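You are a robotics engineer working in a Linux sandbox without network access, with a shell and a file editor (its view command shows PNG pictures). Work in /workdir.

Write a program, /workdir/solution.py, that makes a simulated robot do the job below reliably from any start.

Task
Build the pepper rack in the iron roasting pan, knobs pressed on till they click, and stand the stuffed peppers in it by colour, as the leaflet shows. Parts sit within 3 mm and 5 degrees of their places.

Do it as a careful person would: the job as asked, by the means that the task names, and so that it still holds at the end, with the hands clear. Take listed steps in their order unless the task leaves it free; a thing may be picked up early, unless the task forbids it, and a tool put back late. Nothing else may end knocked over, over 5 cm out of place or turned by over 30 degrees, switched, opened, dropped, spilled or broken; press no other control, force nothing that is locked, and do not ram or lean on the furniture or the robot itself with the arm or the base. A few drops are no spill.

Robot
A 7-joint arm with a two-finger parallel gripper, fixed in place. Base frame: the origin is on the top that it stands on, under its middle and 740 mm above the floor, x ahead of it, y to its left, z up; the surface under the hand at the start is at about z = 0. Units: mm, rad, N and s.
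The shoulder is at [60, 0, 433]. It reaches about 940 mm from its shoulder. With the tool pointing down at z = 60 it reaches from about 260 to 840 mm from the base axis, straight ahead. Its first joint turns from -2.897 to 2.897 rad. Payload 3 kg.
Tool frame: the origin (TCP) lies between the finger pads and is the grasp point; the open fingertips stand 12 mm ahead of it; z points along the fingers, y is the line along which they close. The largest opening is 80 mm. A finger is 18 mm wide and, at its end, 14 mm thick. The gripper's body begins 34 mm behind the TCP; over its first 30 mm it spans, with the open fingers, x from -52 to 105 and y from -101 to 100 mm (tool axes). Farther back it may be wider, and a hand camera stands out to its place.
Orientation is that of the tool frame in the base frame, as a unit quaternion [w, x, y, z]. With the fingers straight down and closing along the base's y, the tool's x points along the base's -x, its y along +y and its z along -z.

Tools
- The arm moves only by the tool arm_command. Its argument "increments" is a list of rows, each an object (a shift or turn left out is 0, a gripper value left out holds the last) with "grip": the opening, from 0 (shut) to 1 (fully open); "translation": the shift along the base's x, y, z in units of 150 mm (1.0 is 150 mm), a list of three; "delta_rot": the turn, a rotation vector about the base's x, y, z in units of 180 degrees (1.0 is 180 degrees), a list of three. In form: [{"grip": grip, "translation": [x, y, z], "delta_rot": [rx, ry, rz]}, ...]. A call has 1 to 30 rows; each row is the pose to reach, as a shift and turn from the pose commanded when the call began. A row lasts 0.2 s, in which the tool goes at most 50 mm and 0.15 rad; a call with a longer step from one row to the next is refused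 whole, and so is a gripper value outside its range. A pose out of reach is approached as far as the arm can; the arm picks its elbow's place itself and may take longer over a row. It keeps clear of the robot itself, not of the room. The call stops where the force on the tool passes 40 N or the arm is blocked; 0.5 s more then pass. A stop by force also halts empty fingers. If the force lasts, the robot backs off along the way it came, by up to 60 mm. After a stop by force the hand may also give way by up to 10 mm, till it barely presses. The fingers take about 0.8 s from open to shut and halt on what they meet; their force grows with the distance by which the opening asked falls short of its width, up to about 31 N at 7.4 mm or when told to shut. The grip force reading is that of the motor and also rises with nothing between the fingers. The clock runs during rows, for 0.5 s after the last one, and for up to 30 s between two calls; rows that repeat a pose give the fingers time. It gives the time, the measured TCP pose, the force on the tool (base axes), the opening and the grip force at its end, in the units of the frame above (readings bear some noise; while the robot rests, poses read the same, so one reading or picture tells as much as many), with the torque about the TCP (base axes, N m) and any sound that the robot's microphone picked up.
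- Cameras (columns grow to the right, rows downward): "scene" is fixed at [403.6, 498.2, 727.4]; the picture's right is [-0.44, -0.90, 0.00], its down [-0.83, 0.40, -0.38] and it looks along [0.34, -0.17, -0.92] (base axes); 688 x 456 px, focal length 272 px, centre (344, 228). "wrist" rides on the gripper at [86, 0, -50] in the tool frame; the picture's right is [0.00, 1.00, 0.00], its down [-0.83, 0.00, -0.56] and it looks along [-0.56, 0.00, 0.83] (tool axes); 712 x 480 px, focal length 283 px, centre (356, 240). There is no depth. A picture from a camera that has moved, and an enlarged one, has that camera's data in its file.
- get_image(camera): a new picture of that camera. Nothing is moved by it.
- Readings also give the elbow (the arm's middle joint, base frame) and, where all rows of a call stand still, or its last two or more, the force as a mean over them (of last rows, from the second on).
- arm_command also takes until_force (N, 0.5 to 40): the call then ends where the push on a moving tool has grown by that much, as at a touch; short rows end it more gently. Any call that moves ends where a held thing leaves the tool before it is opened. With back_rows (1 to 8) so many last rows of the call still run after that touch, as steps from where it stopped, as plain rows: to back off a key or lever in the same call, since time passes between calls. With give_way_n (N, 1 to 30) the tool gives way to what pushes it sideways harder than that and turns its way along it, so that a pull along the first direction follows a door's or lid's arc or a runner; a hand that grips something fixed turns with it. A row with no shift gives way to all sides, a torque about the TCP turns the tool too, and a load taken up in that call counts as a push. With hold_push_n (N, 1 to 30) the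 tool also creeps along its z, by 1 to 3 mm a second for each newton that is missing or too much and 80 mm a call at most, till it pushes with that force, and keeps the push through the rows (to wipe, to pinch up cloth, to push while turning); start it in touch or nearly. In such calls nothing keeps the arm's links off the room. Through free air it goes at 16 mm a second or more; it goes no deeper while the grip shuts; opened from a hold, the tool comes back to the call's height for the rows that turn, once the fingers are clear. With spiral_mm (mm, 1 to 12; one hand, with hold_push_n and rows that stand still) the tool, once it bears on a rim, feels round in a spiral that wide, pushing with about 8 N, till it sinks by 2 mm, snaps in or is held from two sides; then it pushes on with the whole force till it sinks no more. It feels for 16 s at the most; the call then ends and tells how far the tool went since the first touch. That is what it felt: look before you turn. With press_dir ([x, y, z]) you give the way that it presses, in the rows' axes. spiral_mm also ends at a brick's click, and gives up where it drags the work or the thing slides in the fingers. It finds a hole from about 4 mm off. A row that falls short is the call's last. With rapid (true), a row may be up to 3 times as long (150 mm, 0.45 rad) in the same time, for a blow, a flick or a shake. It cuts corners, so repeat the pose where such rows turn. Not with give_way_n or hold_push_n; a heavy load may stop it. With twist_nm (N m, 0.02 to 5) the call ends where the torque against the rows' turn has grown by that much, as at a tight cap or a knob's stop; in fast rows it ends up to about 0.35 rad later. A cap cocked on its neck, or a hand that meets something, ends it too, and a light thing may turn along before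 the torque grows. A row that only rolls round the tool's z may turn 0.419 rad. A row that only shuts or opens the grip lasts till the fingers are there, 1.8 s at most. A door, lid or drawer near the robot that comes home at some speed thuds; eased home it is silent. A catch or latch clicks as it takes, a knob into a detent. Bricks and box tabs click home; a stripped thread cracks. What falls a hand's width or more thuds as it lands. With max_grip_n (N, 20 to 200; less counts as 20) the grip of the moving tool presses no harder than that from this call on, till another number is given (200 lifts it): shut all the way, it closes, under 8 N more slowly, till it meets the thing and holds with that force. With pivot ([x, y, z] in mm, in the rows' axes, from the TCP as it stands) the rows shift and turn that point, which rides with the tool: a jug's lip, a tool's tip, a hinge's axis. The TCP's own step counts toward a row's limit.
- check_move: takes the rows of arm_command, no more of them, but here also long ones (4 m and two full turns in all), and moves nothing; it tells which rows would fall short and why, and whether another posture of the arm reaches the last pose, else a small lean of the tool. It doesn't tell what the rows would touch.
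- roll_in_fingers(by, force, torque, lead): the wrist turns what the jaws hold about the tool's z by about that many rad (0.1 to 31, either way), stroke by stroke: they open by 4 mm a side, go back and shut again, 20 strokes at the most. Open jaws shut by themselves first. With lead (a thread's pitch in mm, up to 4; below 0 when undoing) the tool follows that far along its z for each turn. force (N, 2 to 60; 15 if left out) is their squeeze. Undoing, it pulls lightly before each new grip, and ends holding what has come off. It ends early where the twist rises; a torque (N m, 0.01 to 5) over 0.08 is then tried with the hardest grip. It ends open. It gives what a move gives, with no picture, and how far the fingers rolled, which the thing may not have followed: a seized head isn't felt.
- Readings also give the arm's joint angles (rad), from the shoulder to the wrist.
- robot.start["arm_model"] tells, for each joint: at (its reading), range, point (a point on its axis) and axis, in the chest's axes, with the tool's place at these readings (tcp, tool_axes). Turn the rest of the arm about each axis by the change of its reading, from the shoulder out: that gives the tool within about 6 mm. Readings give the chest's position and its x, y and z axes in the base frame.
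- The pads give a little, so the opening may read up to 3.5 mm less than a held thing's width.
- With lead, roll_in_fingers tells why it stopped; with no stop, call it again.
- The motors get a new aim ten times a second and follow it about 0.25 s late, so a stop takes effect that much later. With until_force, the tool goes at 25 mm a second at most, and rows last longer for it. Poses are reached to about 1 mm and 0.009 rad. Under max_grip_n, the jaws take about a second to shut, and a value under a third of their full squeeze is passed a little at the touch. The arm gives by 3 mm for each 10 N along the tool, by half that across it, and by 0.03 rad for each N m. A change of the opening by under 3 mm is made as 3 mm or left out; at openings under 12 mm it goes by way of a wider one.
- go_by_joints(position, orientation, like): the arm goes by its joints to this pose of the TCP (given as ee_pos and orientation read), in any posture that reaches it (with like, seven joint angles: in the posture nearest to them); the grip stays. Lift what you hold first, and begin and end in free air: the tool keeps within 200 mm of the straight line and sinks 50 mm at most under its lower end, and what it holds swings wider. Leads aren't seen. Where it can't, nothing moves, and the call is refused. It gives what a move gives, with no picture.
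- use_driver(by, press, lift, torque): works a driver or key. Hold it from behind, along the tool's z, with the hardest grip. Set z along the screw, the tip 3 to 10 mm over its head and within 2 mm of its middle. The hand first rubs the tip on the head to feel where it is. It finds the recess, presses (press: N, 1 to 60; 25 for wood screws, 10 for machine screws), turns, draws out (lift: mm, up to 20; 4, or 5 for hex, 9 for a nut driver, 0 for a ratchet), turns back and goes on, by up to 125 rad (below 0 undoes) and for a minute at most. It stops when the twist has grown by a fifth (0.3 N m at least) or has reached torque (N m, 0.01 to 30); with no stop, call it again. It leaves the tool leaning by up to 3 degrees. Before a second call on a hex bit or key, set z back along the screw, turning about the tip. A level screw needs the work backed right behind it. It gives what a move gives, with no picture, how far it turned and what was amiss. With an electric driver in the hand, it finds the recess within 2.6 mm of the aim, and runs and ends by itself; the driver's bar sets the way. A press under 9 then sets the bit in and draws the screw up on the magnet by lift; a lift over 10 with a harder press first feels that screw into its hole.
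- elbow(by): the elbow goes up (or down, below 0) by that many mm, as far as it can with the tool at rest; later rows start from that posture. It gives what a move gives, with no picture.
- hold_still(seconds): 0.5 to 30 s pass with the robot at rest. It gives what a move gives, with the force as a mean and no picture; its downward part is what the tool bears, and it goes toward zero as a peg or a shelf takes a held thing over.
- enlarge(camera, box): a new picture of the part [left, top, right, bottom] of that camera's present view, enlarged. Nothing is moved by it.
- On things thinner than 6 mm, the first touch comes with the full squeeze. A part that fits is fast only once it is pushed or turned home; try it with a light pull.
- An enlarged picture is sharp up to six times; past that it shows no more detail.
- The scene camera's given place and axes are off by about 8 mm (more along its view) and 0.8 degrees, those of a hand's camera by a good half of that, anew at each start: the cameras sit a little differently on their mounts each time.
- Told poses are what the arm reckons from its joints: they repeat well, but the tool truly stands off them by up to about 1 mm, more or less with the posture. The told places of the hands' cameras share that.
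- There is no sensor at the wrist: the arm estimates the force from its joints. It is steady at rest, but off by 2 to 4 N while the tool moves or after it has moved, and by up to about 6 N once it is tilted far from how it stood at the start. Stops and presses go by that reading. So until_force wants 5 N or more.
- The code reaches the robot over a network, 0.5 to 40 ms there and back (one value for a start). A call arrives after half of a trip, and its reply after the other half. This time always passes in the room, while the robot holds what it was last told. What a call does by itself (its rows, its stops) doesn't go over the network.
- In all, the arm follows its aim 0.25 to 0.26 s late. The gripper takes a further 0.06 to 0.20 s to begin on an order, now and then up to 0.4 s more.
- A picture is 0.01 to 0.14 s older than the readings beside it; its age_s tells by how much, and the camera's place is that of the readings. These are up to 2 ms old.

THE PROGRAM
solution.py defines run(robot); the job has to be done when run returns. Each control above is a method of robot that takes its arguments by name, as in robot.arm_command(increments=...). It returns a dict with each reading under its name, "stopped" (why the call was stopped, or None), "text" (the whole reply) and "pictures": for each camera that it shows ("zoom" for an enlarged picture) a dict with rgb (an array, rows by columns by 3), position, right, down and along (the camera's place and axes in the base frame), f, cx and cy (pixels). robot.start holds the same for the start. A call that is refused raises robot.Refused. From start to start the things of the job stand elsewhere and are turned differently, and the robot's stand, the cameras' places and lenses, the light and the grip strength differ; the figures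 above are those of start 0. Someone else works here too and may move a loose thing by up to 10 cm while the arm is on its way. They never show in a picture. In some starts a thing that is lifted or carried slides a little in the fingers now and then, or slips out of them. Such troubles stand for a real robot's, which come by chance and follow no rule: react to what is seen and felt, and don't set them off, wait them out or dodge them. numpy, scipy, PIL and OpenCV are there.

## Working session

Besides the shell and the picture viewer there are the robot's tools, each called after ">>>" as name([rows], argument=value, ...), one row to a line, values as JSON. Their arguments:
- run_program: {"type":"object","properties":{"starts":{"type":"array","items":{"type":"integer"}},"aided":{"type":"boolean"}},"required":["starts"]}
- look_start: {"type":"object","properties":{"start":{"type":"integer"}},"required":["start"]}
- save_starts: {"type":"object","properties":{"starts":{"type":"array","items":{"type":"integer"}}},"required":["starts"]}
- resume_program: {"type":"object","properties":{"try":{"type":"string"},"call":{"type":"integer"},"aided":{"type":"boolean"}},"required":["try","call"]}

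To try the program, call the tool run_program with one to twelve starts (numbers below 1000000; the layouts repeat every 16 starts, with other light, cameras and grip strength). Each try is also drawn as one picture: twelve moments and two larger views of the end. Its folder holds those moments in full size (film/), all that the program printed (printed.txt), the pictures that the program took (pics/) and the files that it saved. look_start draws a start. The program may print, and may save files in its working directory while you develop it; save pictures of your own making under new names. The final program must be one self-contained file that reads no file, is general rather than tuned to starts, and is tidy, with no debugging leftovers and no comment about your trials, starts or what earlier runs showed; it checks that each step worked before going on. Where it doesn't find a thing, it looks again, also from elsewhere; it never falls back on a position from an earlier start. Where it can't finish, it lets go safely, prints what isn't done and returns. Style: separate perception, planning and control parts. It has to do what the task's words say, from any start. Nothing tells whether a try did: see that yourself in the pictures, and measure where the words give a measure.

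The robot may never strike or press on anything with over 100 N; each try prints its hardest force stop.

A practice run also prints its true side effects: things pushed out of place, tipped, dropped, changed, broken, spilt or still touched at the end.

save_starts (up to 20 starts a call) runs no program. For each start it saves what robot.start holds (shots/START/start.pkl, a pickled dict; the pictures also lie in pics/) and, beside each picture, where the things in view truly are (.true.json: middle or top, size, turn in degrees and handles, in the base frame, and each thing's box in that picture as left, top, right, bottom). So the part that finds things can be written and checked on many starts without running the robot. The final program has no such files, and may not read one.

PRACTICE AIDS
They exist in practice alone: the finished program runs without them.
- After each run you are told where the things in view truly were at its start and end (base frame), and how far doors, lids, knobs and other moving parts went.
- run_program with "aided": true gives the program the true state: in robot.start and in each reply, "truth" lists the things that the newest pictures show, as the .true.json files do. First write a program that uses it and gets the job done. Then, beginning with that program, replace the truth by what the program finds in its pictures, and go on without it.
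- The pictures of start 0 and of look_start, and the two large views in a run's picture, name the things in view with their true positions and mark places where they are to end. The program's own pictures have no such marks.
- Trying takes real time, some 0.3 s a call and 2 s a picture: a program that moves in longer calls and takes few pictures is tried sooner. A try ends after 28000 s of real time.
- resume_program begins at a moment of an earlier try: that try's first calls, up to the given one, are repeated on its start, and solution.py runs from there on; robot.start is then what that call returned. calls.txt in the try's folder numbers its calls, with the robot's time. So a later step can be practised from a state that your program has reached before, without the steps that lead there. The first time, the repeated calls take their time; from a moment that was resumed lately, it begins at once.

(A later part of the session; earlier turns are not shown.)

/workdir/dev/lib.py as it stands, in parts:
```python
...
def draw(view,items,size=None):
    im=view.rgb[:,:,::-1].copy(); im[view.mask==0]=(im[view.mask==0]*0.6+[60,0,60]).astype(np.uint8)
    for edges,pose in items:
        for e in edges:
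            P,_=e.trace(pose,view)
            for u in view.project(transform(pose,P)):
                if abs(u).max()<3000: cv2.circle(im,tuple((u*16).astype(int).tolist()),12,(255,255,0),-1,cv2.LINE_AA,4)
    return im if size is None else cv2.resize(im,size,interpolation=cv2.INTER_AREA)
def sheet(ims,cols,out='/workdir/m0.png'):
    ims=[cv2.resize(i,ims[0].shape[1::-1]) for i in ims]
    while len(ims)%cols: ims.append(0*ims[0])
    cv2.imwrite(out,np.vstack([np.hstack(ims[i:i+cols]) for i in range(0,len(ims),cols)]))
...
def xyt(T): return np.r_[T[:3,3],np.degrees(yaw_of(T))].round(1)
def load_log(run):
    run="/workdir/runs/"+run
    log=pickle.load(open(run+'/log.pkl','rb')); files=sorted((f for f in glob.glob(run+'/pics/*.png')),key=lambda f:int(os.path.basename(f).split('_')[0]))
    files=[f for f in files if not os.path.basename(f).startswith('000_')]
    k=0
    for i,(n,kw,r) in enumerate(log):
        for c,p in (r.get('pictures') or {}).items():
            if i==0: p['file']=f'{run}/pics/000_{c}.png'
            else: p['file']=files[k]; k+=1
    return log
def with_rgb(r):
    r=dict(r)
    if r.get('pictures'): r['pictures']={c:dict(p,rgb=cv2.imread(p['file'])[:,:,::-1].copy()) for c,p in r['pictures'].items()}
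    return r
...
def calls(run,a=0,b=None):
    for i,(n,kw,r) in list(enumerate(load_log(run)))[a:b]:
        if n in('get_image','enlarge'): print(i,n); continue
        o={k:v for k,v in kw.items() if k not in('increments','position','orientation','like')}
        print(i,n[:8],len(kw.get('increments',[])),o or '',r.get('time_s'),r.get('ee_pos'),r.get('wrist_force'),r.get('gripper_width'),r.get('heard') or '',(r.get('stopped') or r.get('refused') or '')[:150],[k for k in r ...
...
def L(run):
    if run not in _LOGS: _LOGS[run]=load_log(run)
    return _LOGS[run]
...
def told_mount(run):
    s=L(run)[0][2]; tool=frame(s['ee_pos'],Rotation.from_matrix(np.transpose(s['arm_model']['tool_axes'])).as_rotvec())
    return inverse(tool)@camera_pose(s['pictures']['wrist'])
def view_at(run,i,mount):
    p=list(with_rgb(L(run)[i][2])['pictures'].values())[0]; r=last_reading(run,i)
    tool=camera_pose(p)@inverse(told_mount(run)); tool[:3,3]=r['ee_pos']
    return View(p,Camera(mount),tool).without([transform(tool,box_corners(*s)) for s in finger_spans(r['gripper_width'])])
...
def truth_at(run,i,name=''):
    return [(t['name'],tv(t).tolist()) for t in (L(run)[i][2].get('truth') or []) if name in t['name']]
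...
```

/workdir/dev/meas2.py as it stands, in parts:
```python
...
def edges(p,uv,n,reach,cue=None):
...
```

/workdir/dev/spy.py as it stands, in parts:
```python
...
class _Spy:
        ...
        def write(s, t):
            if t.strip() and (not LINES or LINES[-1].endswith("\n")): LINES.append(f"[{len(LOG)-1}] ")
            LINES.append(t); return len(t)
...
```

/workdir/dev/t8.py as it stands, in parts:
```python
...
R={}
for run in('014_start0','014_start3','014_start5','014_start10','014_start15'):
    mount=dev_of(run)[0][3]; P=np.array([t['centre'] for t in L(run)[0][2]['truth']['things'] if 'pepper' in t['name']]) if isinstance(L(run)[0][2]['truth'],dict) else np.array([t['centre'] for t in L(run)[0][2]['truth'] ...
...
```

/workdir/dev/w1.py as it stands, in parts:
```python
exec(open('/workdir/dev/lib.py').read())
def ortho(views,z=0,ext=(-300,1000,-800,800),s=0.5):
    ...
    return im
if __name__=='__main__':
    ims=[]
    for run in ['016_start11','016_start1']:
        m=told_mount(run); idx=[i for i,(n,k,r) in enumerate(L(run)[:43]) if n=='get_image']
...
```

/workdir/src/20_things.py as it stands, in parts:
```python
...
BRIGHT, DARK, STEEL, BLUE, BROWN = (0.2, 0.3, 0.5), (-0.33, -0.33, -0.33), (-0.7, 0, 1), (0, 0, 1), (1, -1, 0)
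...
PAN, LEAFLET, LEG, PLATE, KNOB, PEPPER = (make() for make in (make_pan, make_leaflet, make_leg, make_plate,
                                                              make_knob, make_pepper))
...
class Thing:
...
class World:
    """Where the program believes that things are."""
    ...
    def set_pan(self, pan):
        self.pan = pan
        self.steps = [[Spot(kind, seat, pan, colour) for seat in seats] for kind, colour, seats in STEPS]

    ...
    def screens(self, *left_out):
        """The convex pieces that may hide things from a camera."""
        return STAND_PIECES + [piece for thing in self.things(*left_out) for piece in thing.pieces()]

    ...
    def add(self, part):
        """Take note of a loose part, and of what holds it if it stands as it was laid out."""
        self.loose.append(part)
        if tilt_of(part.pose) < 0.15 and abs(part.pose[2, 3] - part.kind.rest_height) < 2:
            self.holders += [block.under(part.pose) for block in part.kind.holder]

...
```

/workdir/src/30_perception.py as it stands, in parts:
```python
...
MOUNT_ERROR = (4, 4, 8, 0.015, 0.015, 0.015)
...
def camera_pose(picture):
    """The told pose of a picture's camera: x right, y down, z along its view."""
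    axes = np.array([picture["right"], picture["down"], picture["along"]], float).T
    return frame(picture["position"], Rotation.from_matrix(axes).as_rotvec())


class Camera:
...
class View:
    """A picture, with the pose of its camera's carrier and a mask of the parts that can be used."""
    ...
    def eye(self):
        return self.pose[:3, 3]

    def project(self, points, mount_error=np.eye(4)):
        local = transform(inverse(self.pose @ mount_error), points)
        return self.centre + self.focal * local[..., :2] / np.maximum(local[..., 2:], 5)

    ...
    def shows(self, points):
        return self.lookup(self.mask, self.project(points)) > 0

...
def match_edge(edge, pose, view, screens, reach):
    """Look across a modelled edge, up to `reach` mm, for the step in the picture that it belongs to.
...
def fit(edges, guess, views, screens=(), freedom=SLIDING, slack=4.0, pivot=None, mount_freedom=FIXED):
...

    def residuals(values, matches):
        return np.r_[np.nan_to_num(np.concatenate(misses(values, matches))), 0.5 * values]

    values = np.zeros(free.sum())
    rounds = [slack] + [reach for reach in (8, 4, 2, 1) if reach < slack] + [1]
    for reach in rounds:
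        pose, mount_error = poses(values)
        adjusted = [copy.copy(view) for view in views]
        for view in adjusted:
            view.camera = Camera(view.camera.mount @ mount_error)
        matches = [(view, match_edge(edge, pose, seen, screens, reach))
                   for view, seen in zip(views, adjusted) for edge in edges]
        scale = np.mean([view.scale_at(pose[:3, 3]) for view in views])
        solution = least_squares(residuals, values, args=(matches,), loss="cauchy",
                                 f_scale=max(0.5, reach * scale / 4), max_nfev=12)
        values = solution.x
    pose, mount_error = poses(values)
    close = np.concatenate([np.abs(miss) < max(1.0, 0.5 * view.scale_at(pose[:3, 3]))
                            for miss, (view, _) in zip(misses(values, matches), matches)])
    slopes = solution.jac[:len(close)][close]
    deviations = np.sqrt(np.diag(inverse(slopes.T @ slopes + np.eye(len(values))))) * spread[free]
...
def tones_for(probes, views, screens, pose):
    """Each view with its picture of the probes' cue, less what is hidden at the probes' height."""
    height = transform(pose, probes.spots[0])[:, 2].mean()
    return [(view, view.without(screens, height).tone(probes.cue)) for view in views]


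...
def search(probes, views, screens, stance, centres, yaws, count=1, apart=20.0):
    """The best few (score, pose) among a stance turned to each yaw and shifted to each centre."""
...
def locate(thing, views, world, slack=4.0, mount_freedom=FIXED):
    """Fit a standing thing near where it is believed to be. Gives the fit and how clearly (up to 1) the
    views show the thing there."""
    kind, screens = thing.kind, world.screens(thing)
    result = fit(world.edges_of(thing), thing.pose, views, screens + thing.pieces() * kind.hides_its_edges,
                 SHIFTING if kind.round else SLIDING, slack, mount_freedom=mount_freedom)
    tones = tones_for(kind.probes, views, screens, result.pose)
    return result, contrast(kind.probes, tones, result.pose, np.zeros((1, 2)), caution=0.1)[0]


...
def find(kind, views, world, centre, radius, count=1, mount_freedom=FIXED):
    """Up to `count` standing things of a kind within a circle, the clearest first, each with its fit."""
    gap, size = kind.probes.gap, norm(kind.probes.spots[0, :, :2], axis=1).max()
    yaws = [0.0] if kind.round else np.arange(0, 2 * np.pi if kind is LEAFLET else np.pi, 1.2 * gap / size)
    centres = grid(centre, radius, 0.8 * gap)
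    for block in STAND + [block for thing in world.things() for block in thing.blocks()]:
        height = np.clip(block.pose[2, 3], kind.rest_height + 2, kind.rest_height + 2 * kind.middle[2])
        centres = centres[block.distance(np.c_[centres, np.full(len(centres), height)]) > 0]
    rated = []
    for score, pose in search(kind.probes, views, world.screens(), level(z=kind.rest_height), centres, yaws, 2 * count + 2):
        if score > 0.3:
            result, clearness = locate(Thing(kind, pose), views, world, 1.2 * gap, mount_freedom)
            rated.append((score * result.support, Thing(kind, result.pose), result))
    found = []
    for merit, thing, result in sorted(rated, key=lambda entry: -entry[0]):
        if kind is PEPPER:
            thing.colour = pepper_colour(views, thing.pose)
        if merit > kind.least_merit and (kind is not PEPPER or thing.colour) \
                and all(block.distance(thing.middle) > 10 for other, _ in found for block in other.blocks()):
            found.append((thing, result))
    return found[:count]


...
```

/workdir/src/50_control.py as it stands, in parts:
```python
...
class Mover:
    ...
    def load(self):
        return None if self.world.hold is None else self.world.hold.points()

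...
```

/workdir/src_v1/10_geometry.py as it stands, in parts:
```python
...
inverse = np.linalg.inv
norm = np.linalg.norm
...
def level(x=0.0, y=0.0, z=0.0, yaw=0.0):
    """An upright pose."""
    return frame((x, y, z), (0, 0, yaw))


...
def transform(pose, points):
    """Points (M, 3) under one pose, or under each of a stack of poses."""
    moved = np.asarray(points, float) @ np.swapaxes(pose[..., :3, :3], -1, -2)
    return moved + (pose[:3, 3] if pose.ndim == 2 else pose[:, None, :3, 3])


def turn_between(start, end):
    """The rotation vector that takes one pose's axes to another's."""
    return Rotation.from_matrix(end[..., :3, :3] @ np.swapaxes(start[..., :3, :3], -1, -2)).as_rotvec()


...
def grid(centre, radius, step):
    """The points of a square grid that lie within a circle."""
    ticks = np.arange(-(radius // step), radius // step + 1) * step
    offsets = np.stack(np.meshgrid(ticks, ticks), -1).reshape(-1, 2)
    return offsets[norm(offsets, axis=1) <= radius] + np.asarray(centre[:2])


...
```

```bash
cd /workdir; cat > dev/b1.py <<'EOF'
exec(open('/workdir/dev/lib.py').read())
from multiprocessing import Pool
RUNS=['014_start0','016_start1','016_start2','014_start3','014_start5','016_start22','015_start7','016_start24','009_start9','014_start10','016_start11','016_start12','009_start13','015_start14','014_start15','009_start6','009_start8']
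def scan_views(run,cam):
    idx=[i for i,(n,k,r) in enumerate(L(run)) if n=='get_image' and 'wrist' in r['pictures']][:8]
    vs=[view_at(run,i,cam.mount) for i in idx]
    for v in vs: v.camera=cam
    return vs
def one(run):
    cam=Camera(told_mount(run)); vs=scan_views(run,cam); w=World(); out=[run]
    (pan,r),=find(PAN,vs,w,(250,0),620,mount_freedom=MOUNT_ERROR); cam.mount=cam.mount@r.mount_error; w.set_pan(pan)
    (plate,r),=find(PLATE,vs,w,(250,0),620,mount_freedom=MOUNT_ERROR); cam.mount=cam.mount@r.mount_error; w.add(plate)
    for cue in (BRIGHT,(-0.5,0,1.5)):
        LEAFLET.probes.cue=cue; LEAFLET.edges[0].cue=cue
        c=search(LEAFLET.probes,vs,w.screens(),level(),grid((250,0),620,14),np.arange(0,2*np.pi,0.084),6,60)
        row=[]
        for s,p in c:
            if transform(inverse(p),np.zeros(3))[1]>-200: continue
            r,cl=locate(Thing(LEAFLET,p),vs,w,21)
            row.append((round(float(r.support*cl),2),round(float(s),2),round(float(r.support),2),round(float(cl),2),xyt(r.pose)[[0,1,3]].round().astype(int).tolist()))
        row.sort(reverse=True); row=row[:1]+[e[:4] for e in row[1:] if norm(np.subtract(e[4][:2],row[0][4][:2]))>20][:1]
        out.append(str(row))
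    return ' '.join(out)
if __name__=='__main__':
    for o in Pool(2).imap(one,RUNS): print(o)
EOF
OMP_NUM_THREADS=1 python dev/b1.py 2>&1 | tail -20
```

```text
"""
Traceback (most recent call last):
  File "/workdir/dev/b1.py", line 11, in one
    (pan,r),=find(PAN,vs,w,(250,0),620,mount_freedom=MOUNT_ERROR); cam.mount=cam.mount@r.mount_error; w.set_pan(pan)
    ^^^^^^^^
ValueError: not enough values to unpack (expected 1, got 0)
"""

The above exception was the direct cause of the following exception:

Traceback (most recent call last):
  File "/workdir/dev/b1.py", line 25, in <module>
    for o in Pool(2).imap(one,RUNS): print(o)
             ~~~~~~~~~~~~^^^^^^^^^^
ValueError: not enough values to unpack (expected 1, got 0)
```

```bash
cd /workdir; cat > dev/b2.py <<'EOF'
exec(open('/workdir/dev/b1.py').read().split("def one")[0])
def one(run):
    cam=Camera(told_mount(run)); vs=scan_views(run,cam); w=World(); out=[run]
    for kind in (PLATE,PAN):
        gap, size = kind.probes.gap, norm(kind.probes.spots[0, :, :2], axis=1).max()
        c=search(kind.probes,vs,w.screens(),level(z=kind.rest_height),grid((250,0),620,0.8*gap),np.arange(0,np.pi,1.2*gap/size),4)
        row=[]
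        for s,p in c:
            r,cl=locate(Thing(kind,p),vs,w,1.2*gap,MOUNT_ERROR)
            row.append((round(float(r.support*cl),2),round(float(s),2),round(float(r.support),2),round(float(cl),2),xyt(r.pose)[[0,1]].round().astype(int).tolist(),r))
        row.sort(key=lambda e:-e[0]); r=row[0][5]; cam.mount=cam.mount@r.mount_error
        row=[row[0][:5]]+[e[:4] for e in row[1:] if norm(np.subtract(e[4],row[0][4]))>20][:1]
        out.append(str(row))
    return ' '.join(out)+str(truth_at(run,0,'pan')[0][1][:2])
if __name__=='__main__':
    for o in Pool(2).imap(one,RUNS): print(o)
    run=RUNS[0]; sheet([draw(v,[]) for v in scan_views(run,Camera(told_mount(run)))],4); im=cv2.imread('m0.png'); cv2.imwrite('m0.png',cv2.resize(im,None,fx=.55,fy=.55,interpolation=cv2.INTER_AREA))
EOF
OMP_NUM_THREADS=1 python dev/b2.py 2>&1 | tail -20
```

```text
014_start0 [(0.7, 0.72, 0.99, 0.71, [394, -153]), (0.46, 0.55, 0.76, 0.6)] [(0.7, 0.91, 0.84, 0.84, [541, 150]), (0.28, 0.62, 0.61, 0.46)][543.0, 153.0]
016_start1 [(0.76, 0.85, 0.98, 0.78, [142, -402]), (0.6, 0.71, 0.87, 0.69)] [(0.92, 0.91, 0.97, 0.95, [277, -97]), (0.48, 0.64, 0.59, 0.81)][278.0, -95.0]
016_start2 [(0.83, 0.79, 0.97, 0.86, [238, -295]), (0.52, 0.65, 0.8, 0.66)] [(0.85, 0.91, 0.91, 0.93, [395, 2]), (0.35, 0.64, 0.63, 0.56)][396.0, 0.0]
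014_start3 [(0.8, 0.9, 1.0, 0.81, [167, -352]), (0.56, 0.73, 0.81, 0.69)] [(0.86, 0.94, 0.9, 0.95, [371, -77]), (0.35, 0.83, 0.71, 0.49)][373.0, -78.0]
014_start5 [(0.68, 0.78, 0.98, 0.69, [386, -230]), (0.45, 0.64, 0.8, 0.56)] [(0.93, 0.93, 0.96, 0.96, [283, 72]), (0.38, 0.64, 0.73, 0.53)][283.0, 72.0]
016_start22 [(0.9, 0.9, 0.98, 0.91, [393, -153]), (0.54, 0.68, 0.76, 0.7)] [(0.76, 0.91, 0.94, 0.81, [526, 138]), (0.3, 0.79, 0.66, 0.46)][528.0, 138.0]
015_start7 [(0.69, 0.9, 0.98, 0.7, [181, -365]), (0.5, 0.77, 0.82, 0.61)] [(0.87, 0.91, 0.95, 0.91, [325, -58]), (0.54, 0.6, 0.72, 0.76)][325.0, -58.0]
016_start24 [(0.9, 0.89, 0.98, 0.91, [384, -152]), (0.52, 0.68, 0.77, 0.67)] [(0.57, 0.89, 0.93, 0.61, [555, 148]), (0.31, 0.7, 0.6, 0.51)][555.0, 148.0]
009_start9 [(0.92, 0.9, 0.99, 0.94, [382, -136]), (0.5, 0.65, 0.75, 0.67)] [(0.85, 0.95, 0.87, 0.97, [541, 134]), (0.44, 0.65, 0.55, 0.81)][543.0, 134.0]
014_start10 [(0.04, 0.56, 0.79, 0.05, [773, -302]), (-0.06, 0.5, 0.7, -0.09)] [(0.64, 0.84, 0.84, 0.76, [490, -110]), (0.47, 0.69, 0.56, 0.83)][492.0, -109.0]
016_start11 [(0.75, 0.76, 0.97, 0.78, [386, -130]), (0.43, 0.56, 0.77, 0.56)] [(0.77, 0.87, 0.91, 0.84, [303, 200]), (0.49, 0.61, 0.7, 0.7)][304.0, 201.0]
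016_start12 [(0.78, 0.89, 1.0, 0.78, [144, -402]), (0.55, 0.76, 0.88, 0.63)] [(0.83, 0.91, 0.92, 0.9, [335, -136]), (0.47, 0.64, 0.58, 0.81)][336.0, -136.0]
009_start13 [(0.55, 0.66, 1.0, 0.55, [393, -153]), (0.25, 0.53, 0.68, 0.37)] [(0.87, 0.95, 0.92, 0.95, [532, 134]), (0.41, 0.8, 0.7, 0.58)][534.0, 135.0]
015_start14 [(0.91, 0.9, 1.0, 0.92, [144, -400]), (0.7, 0.74, 0.88, 0.79)] [(0.9, 0.91, 0.95, 0.94, [279, -91]), (0.39, 0.64, 0.57, 0.69)][281.0, -91.0]
014_start15 [(0.92, 0.89, 0.99, 0.93, [366, -130]), (0.53, 0.66, 0.76, 0.7)] [(0.91, 0.92, 0.95, 0.95, [264, 176]), (0.37, 0.64, 0.47, 0.79)][264.0, 178.0]
009_start6 [(0.85, 0.9, 1.0, 0.86, [392, -152]), (0.49, 0.63, 0.77, 0.64)] [(0.85, 0.94, 0.91, 0.94, [526, 137]), (0.37, 0.74, 0.67, 0.56)][528.0, 138.0]
009_start8 [(0.93, 0.85, 1.0, 0.93, [383, -152]), (0.49, 0.63, 0.72, 0.68)] [(0.52, 0.92, 0.85, 0.61, [556, 148]), (0.31, 0.67, 0.46, 0.69)][555.0, 148.0]
```

View /workdir/m0.png

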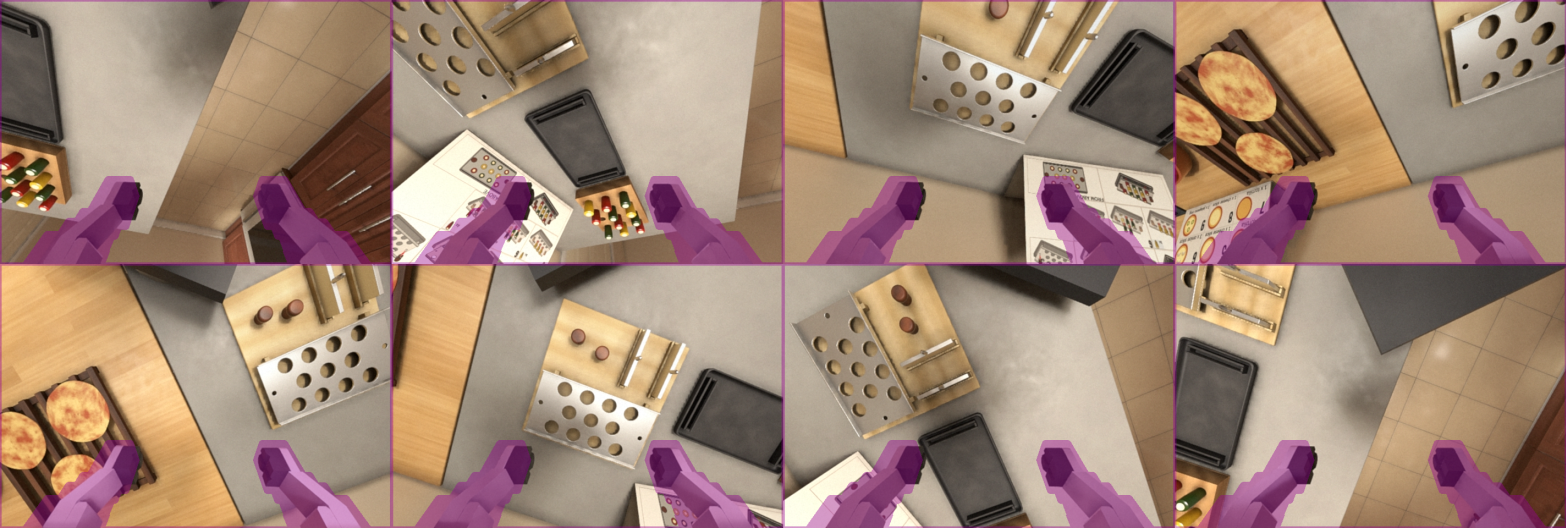

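```bash
cd /workdir; python - <<'EOF'
def sub(path, old, new, count=1):
    s=open(path).read()
    assert old in s, (path, old[:60])
    open(path,'w').write(s.replace(old,new,count))
p='src/30_perception.py'
sub(p,'''    def project(self, points, mount_error=np.eye(4)):''','''    def remounted(self, mount_error):
        view = copy.copy(self)
        view.camera = Camera(self.camera.mount @ mount_error)
        return view

    def project(self, points, mount_error=np.eye(4)):''')
sub(p,'''        adjusted = [copy.copy(view) for view in views]
        for view in adjusted:
            view.camera = Camera(view.camera.mount @ mount_error)
        matches = [(view, match_edge(edge, pose, seen, screens, reach))
                   for view, seen in zip(views, adjusted) for edge in edges]
''','''        matches = [(view, match_edge(edge, pose, view.remounted(mount_error), screens, reach))
                   for view in views for edge in edges]
''')
sub(p,"tones = tones_for(kind.probes, views, screens, result.pose)","tones = tones_for(kind.probes, [view.remounted(result.mount_error) for view in views], screens, result.pose)")
sub(p,"rated.append((score * result.support,","rated.append((clearness * result.support,")
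EOF
cat > dev/b3.py <<'EOF'
exec(open('/workdir/dev/b1.py').read().split("def one")[0])
def close_views(run,cam,n=5):
    idx=[i for i,(n_,k,r) in enumerate(L(run)) if n_=='get_image' and 'wrist' in r['pictures']][8:8+n]
    vs=[view_at(run,i,cam.mount) for i in idx]
    for v in vs: v.camera=cam
    return vs
def show(run,m):
    e=inverse(told_mount(run))@m; return str(e[:3,3].round(1))+str(np.degrees(turn_between(np.eye(4),e)).round(2))
def one(run):
    cam=Camera(told_mount(run)); vs=scan_views(run,cam); cs=close_views(run,cam); w=World(); out=[run]
    PAN.least_merit=.3
    (pan,r),=find(PAN,vs,w,(250,0),620,mount_freedom=MOUNT_ERROR); cam.mount=cam.mount@r.mount_error; w.set_pan(pan)
    out.append('%.2f'%r.support)
    (plate,r),=find(PLATE,vs,w,(250,0),620,mount_freedom=MOUNT_ERROR); cam.mount=cam.mount@r.mount_error
    m0=cam.mount; out.append('scan'+show(run,m0))
    for views in (cs,cs+vs):
        r,c=locate(plate,views,w,9,MOUNT_ERROR); out.append('%.2f %.2f'%(r.support,r.doubt)+show(run,m0@r.mount_error))
    return ' '.join(out)+str((xyt(r.pose)[[0,1]]-truth_at(run,0,'plate')[0][1][:2]).round(1))
if __name__=='__main__':
    for o in Pool(2).imap(one,[f'01{k}_start{s}' for s in (1,2,11,12,22,24) for k in (5,6)]+['014_start0','014_start10']): print(o.replace('  ',' ').replace('[ ','['))
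EOF
OMP_NUM_THREADS=1 python dev/b3.py 2>&1 | tail -20
```

```text
015_start1 0.95 scan[4.5  1.2 -10.3][0.15 0.07 -0.48] 0.97 0.45[4.4 -1.2 -11.1][-0.05 0.32 -0.17] 0.96 0.20[4.8 -1.4 -11. ][-0.1  0.21 -0.63][-0.1 0.4]
016_start1 0.97 scan[2.2  1. -11.1][0.04 -0.03 -0.07] 0.94 1.07[6.1 -2.2 -11.3][-0.3 -0.38 1.68] 0.92 0.28[4.8 -1.6 -11. ][-0.11 0.19 -0.65][-0.1 0.4]
015_start2 0.93 scan[-3.7 -0.4 7.7][-0.28 0.41 0.36] 1.00 0.41[-3.4 1.8 8. ][0.13 0.23 0.85] 1.00 0.19[-4.4 1.5 7.9][0.09 0.51 0.46][-0.6 0.3]
016_start2 0.91 scan[-5.3 3.2 8.2][0.44 0.61 0.35] 1.00 1.00[-4.3 0.7 7.9][-0.09 0.47 0.45] 0.99 0.24[-4.2 2.4 8.2][0.33 0.46 0.28][-0.6 0.3]
015_start11 0.91 scan[2.7 -0.6 -7.4][0.45 0.17 -0.42] 1.00 0.43[2.9 -0.7 -7.3][0.53 0.2 -0.59] 0.98 0.16[2.9 -1.1 -7.2][0.42 0.18 -0.46][-0.1 0. ]
016_start11 0.91 scan[2.8 -0. -7.4][0.49 0.14 -0.35] 1.00 1.02[3.2 -1.5 -7.4][0.29 0.02 0.49] 0.98 0.20[3. -1.2 -7.4][0.37 0.18 -0.42][0.1 0.1]
015_start12 0.90 scan[-3.4 -7.1 2.2][-0.24 -0.43 -0.21] 1.00 0.40[-3.7 -4.1 1.3][0.29 -0.2 -0.01] 0.97 0.20[-3.5 -4.8 1.3][0.13 -0.26 -0.21][-0.5 -0.3]
016_start12 0.92 scan[-4.9 -4.6 0.7][0.08 -0.22 -0.06] 1.00 0.85[-3.1 -4.8 1.2][0.12 -0.41 0.17] 1.00 0.23[-3.7 -4.8 1.3][0.14 -0.2 -0.19][-0.6 -0.2]
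015_start22 0.92 scan[0.8 3.6 -2.6][-0.07 0.02 0.07] 1.00 0.39[0.4 3.8 -2.6][-0.04 -0.01 0.03] 0.99 0.16[0.2 3.6 -2.7][-0.09 0.05 0.11][0.1 0.2]
016_start22 0.94 scan[0.6 3.6 -2.6][-0.07 0.02 0.1 ] 1.00 0.91[0.6 3.4 -2.7][-0.16 -0.15 1.08] 0.99 0.18[0.4 3.9 -2.5][-0.03 0.02 0.11][0. 0.1]
015_start24 0.95 scan[-1.1 0.4 -1.6][0.4 -0.17 0.1 ] 1.00 0.39[-0.8 0. -1.5][0.33 -0.21 -0.11] 0.99 0.17[-0.9 0.7 -1.4][0.5 -0.21 0.09][0.2 -0.2]
016_start24 0.93 scan[-0.9 0.4 -1.6][0.42 -0.17 0.07] 1.00 0.94[-1.7 -0. -1.6][0.28 0.14 -1.19] 0.99 0.20[-0.9 0.9 -1.4][0.52 -0.21 0.1 ][0.2 -0.2]
014_start0 0.83 scan[-0.9 -2.1 -4.8][-0.12 -0.82 -0.53] 1.00 0.41[-1.3 -2.1 -4.2][-0.03 -0.8 -0.68] 0.99 0.17[-1.4 -1.9 -4.3][0.01 -0.76 -0.52][0.4 0.1]
014_start10 0.84 scan[5.4 -0.8 8.5][0.3  0.28 -0.14] 1.00 0.40[5.6 -1.1 8.9][0.21 0.21 -0.06] 0.99 0.15[5.1 -1.  8.8][0.26 0.34 -0.22][0.4 0.1]
```

```bash
cd /workdir; sed -i 's/    cam=Camera(told_mount(run)); vs=scan_views(run,cam); w=World(); out=\[run\]/&; PAN.least_merit=.3/' dev/b1.py; OMP_NUM_THREADS=1 python dev/b1.py 2>&1 | tail -20
```

```text
014_start0 [(0.37, 0.67, 0.59, 0.63, [717, 48, -125]), (0.21, 0.53, 0.52, 0.41)] [(0.37, 0.67, 0.59, 0.63, [717, 48, -125]), (0.23, 0.57, 0.53, 0.43)]
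016_start1 [(0.28, 0.6, 0.65, 0.44, [463, -195, -126]), (0.18, 0.58, 0.31, 0.58)] [(0.28, 0.6, 0.65, 0.43, [463, -195, -126]), (0.19, 0.61, 0.31, 0.6)]
016_start2 [(0.37, 0.56, 0.71, 0.52, [566, -130, -135]), (0.24, 0.55, 0.53, 0.46)] [(0.35, 0.55, 0.71, 0.5, [566, -130, -135]), (0.23, 0.55, 0.53, 0.43)]
014_start3 [(0.5, 0.74, 0.68, 0.73, [428, -249, -134]), (0.19, 0.5, 0.5, 0.38)] [(0.49, 0.75, 0.68, 0.71, [428, -249, -134]), (0.12, 0.61, 0.19, 0.64)]
014_start5 [(0.31, 0.63, 0.63, 0.49, [488, 184, -85]), (0.14, 0.59, 0.24, 0.6)] [(0.31, 0.64, 0.63, 0.49, [488, 184, -85]), (0.16, 0.62, 0.3, 0.54)]
016_start22 [(0.39, 0.71, 0.61, 0.63, [688, -26, -134]), (0.23, 0.5, 0.48, 0.48)] [(0.39, 0.71, 0.61, 0.63, [688, -26, -134]), (0.18, 0.51, 0.39, 0.46)]
015_start7 [(0.31, 0.56, 0.61, 0.51, [506, -117, -144]), (0.28, 0.53, 0.48, 0.59)] [(0.3, 0.55, 0.61, 0.5, [506, -117, -144]), (0.3, 0.53, 0.51, 0.6)]
016_start24 [(0.5, 0.68, 0.74, 0.67, [736, 82, -129]), (0.27, 0.52, 0.51, 0.52)] [(0.5, 0.69, 0.74, 0.68, [736, 82, -129]), (0.24, 0.63, 0.34, 0.71)]
009_start9 [(0.44, 0.66, 0.69, 0.64, [734, 102, -134]), (0.2, 0.54, 0.39, 0.5)] [(0.49, 0.65, 0.75, 0.66, [736, 104, -134]), (0.14, 0.57, 0.25, 0.57)]
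014_start10 [(0.38, 0.62, 0.6, 0.63, [657, 51, -44]), (0.31, 0.59, 0.5, 0.62)] [(0.38, 0.61, 0.6, 0.64, [657, 51, -44]), (0.23, 0.54, 0.52, 0.44)]
016_start11 [(0.4, 0.65, 0.73, 0.55, [499, 185, -92]), (0.33, 0.61, 0.56, 0.6)] [(0.38, 0.63, 0.73, 0.52, [499, 185, -92]), (0.33, 0.61, 0.57, 0.58)]
016_start12 [(0.47, 0.66, 0.7, 0.67, [449, -258, -136]), (0.37, 0.61, 0.67, 0.55)] [(0.48, 0.65, 0.7, 0.68, [449, -258, -136]), (0.37, 0.6, 0.68, 0.55)]
009_start13 [(0.43, 0.7, 0.59, 0.72, [720, 42, -130]), (0.23, 0.53, 0.41, 0.55)] [(0.43, 0.7, 0.59, 0.73, [720, 42, -130]), (0.2, 0.52, 0.39, 0.51)]
015_start14 [(0.42, 0.72, 0.78, 0.54, [470, -213, -133]), (0.24, 0.55, 0.56, 0.44)] [(0.41, 0.72, 0.78, 0.53, [470, -213, -133]), (0.19, 0.51, 0.34, 0.55)]
014_start15 [(0.35, 0.66, 0.64, 0.54, [482, 243, -86]), (0.23, 0.61, 0.35, 0.68)] [(0.33, 0.63, 0.64, 0.52, [482, 243, -86]), (0.24, 0.61, 0.37, 0.65)]
009_start6 [(0.41, 0.76, 0.61, 0.67, [686, -27, -135]), (0.17, 0.51, 0.32, 0.53)] [(0.4, 0.75, 0.61, 0.66, [686, -27, -135]), (0.17, 0.5, 0.37, 0.46)]
009_start8 [(0.41, 0.76, 0.59, 0.69, [735, 81, -129]), (0.17, 0.54, 0.32, 0.53)] [(0.4, 0.76, 0.59, 0.68, [735, 81, -129]), (0.24, 0.59, 0.4, 0.61)]
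```

```bash
cd /workdir; cat > dev/b4.py <<'EOF'
exec(open('/workdir/dev/b3.py').read().split("def one")[0]+open('/workdir/dev/b3.py').read().split("def one")[0]*0)
ims=[]
for run,p in (('016_start11',(499,185,-92)),('016_start12',(449,-258,-136)),('015_start7',(506,-117,-144))):
    cam=Camera(told_mount(run)); vs=scan_views(run,cam); w=World(); PAN.least_merit=.3
    (pan,r),=find(PAN,vs,w,(250,0),620,mount_freedom=MOUNT_ERROR); cam.mount=cam.mount@r.mount_error; w.set_pan(pan)
    (plate,r),=find(PLATE,vs,w,(250,0),620,mount_freedom=MOUNT_ERROR); cam.mount=cam.mount@r.mount_error
    T=level(p[0],p[1],0,np.radians(p[2])); P=transform(T,LEAFLET.edges[0].points)
    vs.sort(key=lambda v:-v.shows(P).sum())
    pic=with_rgb(L(run)[0][2])['pictures']['scene']; sv=View(pic,Camera(np.eye(4)),camera_pose(pic))
    ims+=[draw(v,[(LEAFLET.edges,T)],(534,360)) for v in vs[:2]+[sv]]
sheet(ims,3)
EOF
python dev/b4.py
```

```text
Traceback (most recent call last):
  File "/workdir/dev/b4.py", line 1, in <module>
    exec(open('/workdir/dev/b3.py').read().split("def one")[0]+open('/workdir/dev/b3.py').read().split("def one")[0]*0)
    ~~~~^^^^^^^^^^^^^^^^^^^^^^^^^^^^^^^^^^^^^^^^^^^^^^^^^^^^^^^^^^^^^^^^^^^^^^^^^^^^^^^^^^^^^^^^^^^^^^^^^^^^^^^^^^^^^^^
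  File "<string>", line 1
    exec(open('/workdir/dev/b1.py').read().split("
                                                 ^
SyntaxError: unterminated string literal (detected at line 1)
```

View /workdir/m0.png

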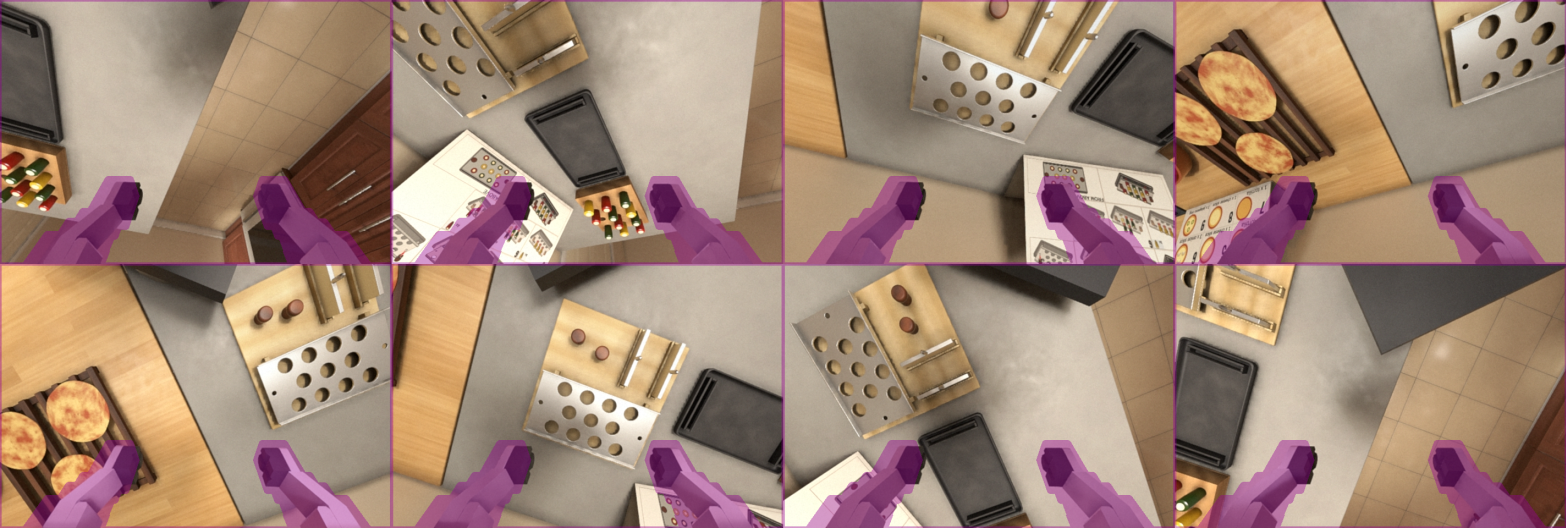

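```bash
cd /workdir; cat >> dev/lib.py <<'EOF'
RUNS=['014_start0','016_start1','016_start2','014_start3','014_start5','016_start22','015_start7','016_start24','009_start9','014_start10','016_start11','016_start12','009_start13','015_start14','014_start15']
def image_calls(run): return [i for i,(n,k,r) in enumerate(L(run)) if n=='get_image' and 'wrist' in r['pictures']]
def views_from(run,idx,cam):
    vs=[view_at(run,i,cam.mount) for i in idx]
    for v in vs: v.camera=cam
    return vs
def calibrated(run):
    """camera, scan views, close views and a world with pan and plate, from a logged survey (cached)"""
    f=f'/workdir/dev/cal_{run}.pkl'; cam=Camera(told_mount(run)); idx=image_calls(run)
    vs=views_from(run,idx[:8],cam); cs=views_from(run,idx[8:13],cam) if run[:3]>'013' else []; w=World()
    if not os.path.exists(f):
        lm=PAN.least_merit; PAN.least_merit=.3
        (pan,r),=find(PAN,vs,w,(250,0),620,mount_freedom=MOUNT_ERROR); cam.mount=cam.mount@r.mount_error; w.set_pan(pan); PAN.least_merit=lm
        (plate,r),=find(PLATE,vs,w,(250,0),620,mount_freedom=MOUNT_ERROR); cam.mount=cam.mount@r.mount_error
        r,c=locate(plate,cs+vs,w,9,MOUNT_ERROR); cam.mount=cam.mount@r.mount_error
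        pickle.dump((cam.mount,locate(pan,vs,w,6)[0].pose,r.pose),open(f,'wb'))
    cam.mount,a,b=pickle.load(open(f,'rb')); w=World(); w.set_pan(Thing(PAN,a)); w.add(Thing(PLATE,b))
    return cam,vs,cs,w
def pmap(f,items):
    from multiprocessing import Pool
    with Pool(2) as p:
        for o in p.imap(f,items): print(o,flush=True)
EOF
cat > dev/b4.py <<'EOF'
exec(open('/workdir/dev/lib.py').read())
ims=[]
for run,p in (('016_start11',(499,185,-92)),('016_start12',(449,-258,-136)),('015_start7',(506,-117,-144))):
    cam,vs,cs,w=calibrated(run)
    T=level(p[0],p[1],0,np.radians(p[2])); P=transform(T,LEAFLET.edges[0].points)
    vs.sort(key=lambda v:-v.shows(P).sum())
    pic=with_rgb(L(run)[0][2])['pictures']['scene']; sv=View(pic,Camera(np.eye(4)),camera_pose(pic))
    ims+=[draw(v,[(LEAFLET.edges,T)],(534,360)) for v in vs[:2]+[sv]]
sheet(ims,3)
EOF
python dev/b4.py
```

```text
(no output)
```

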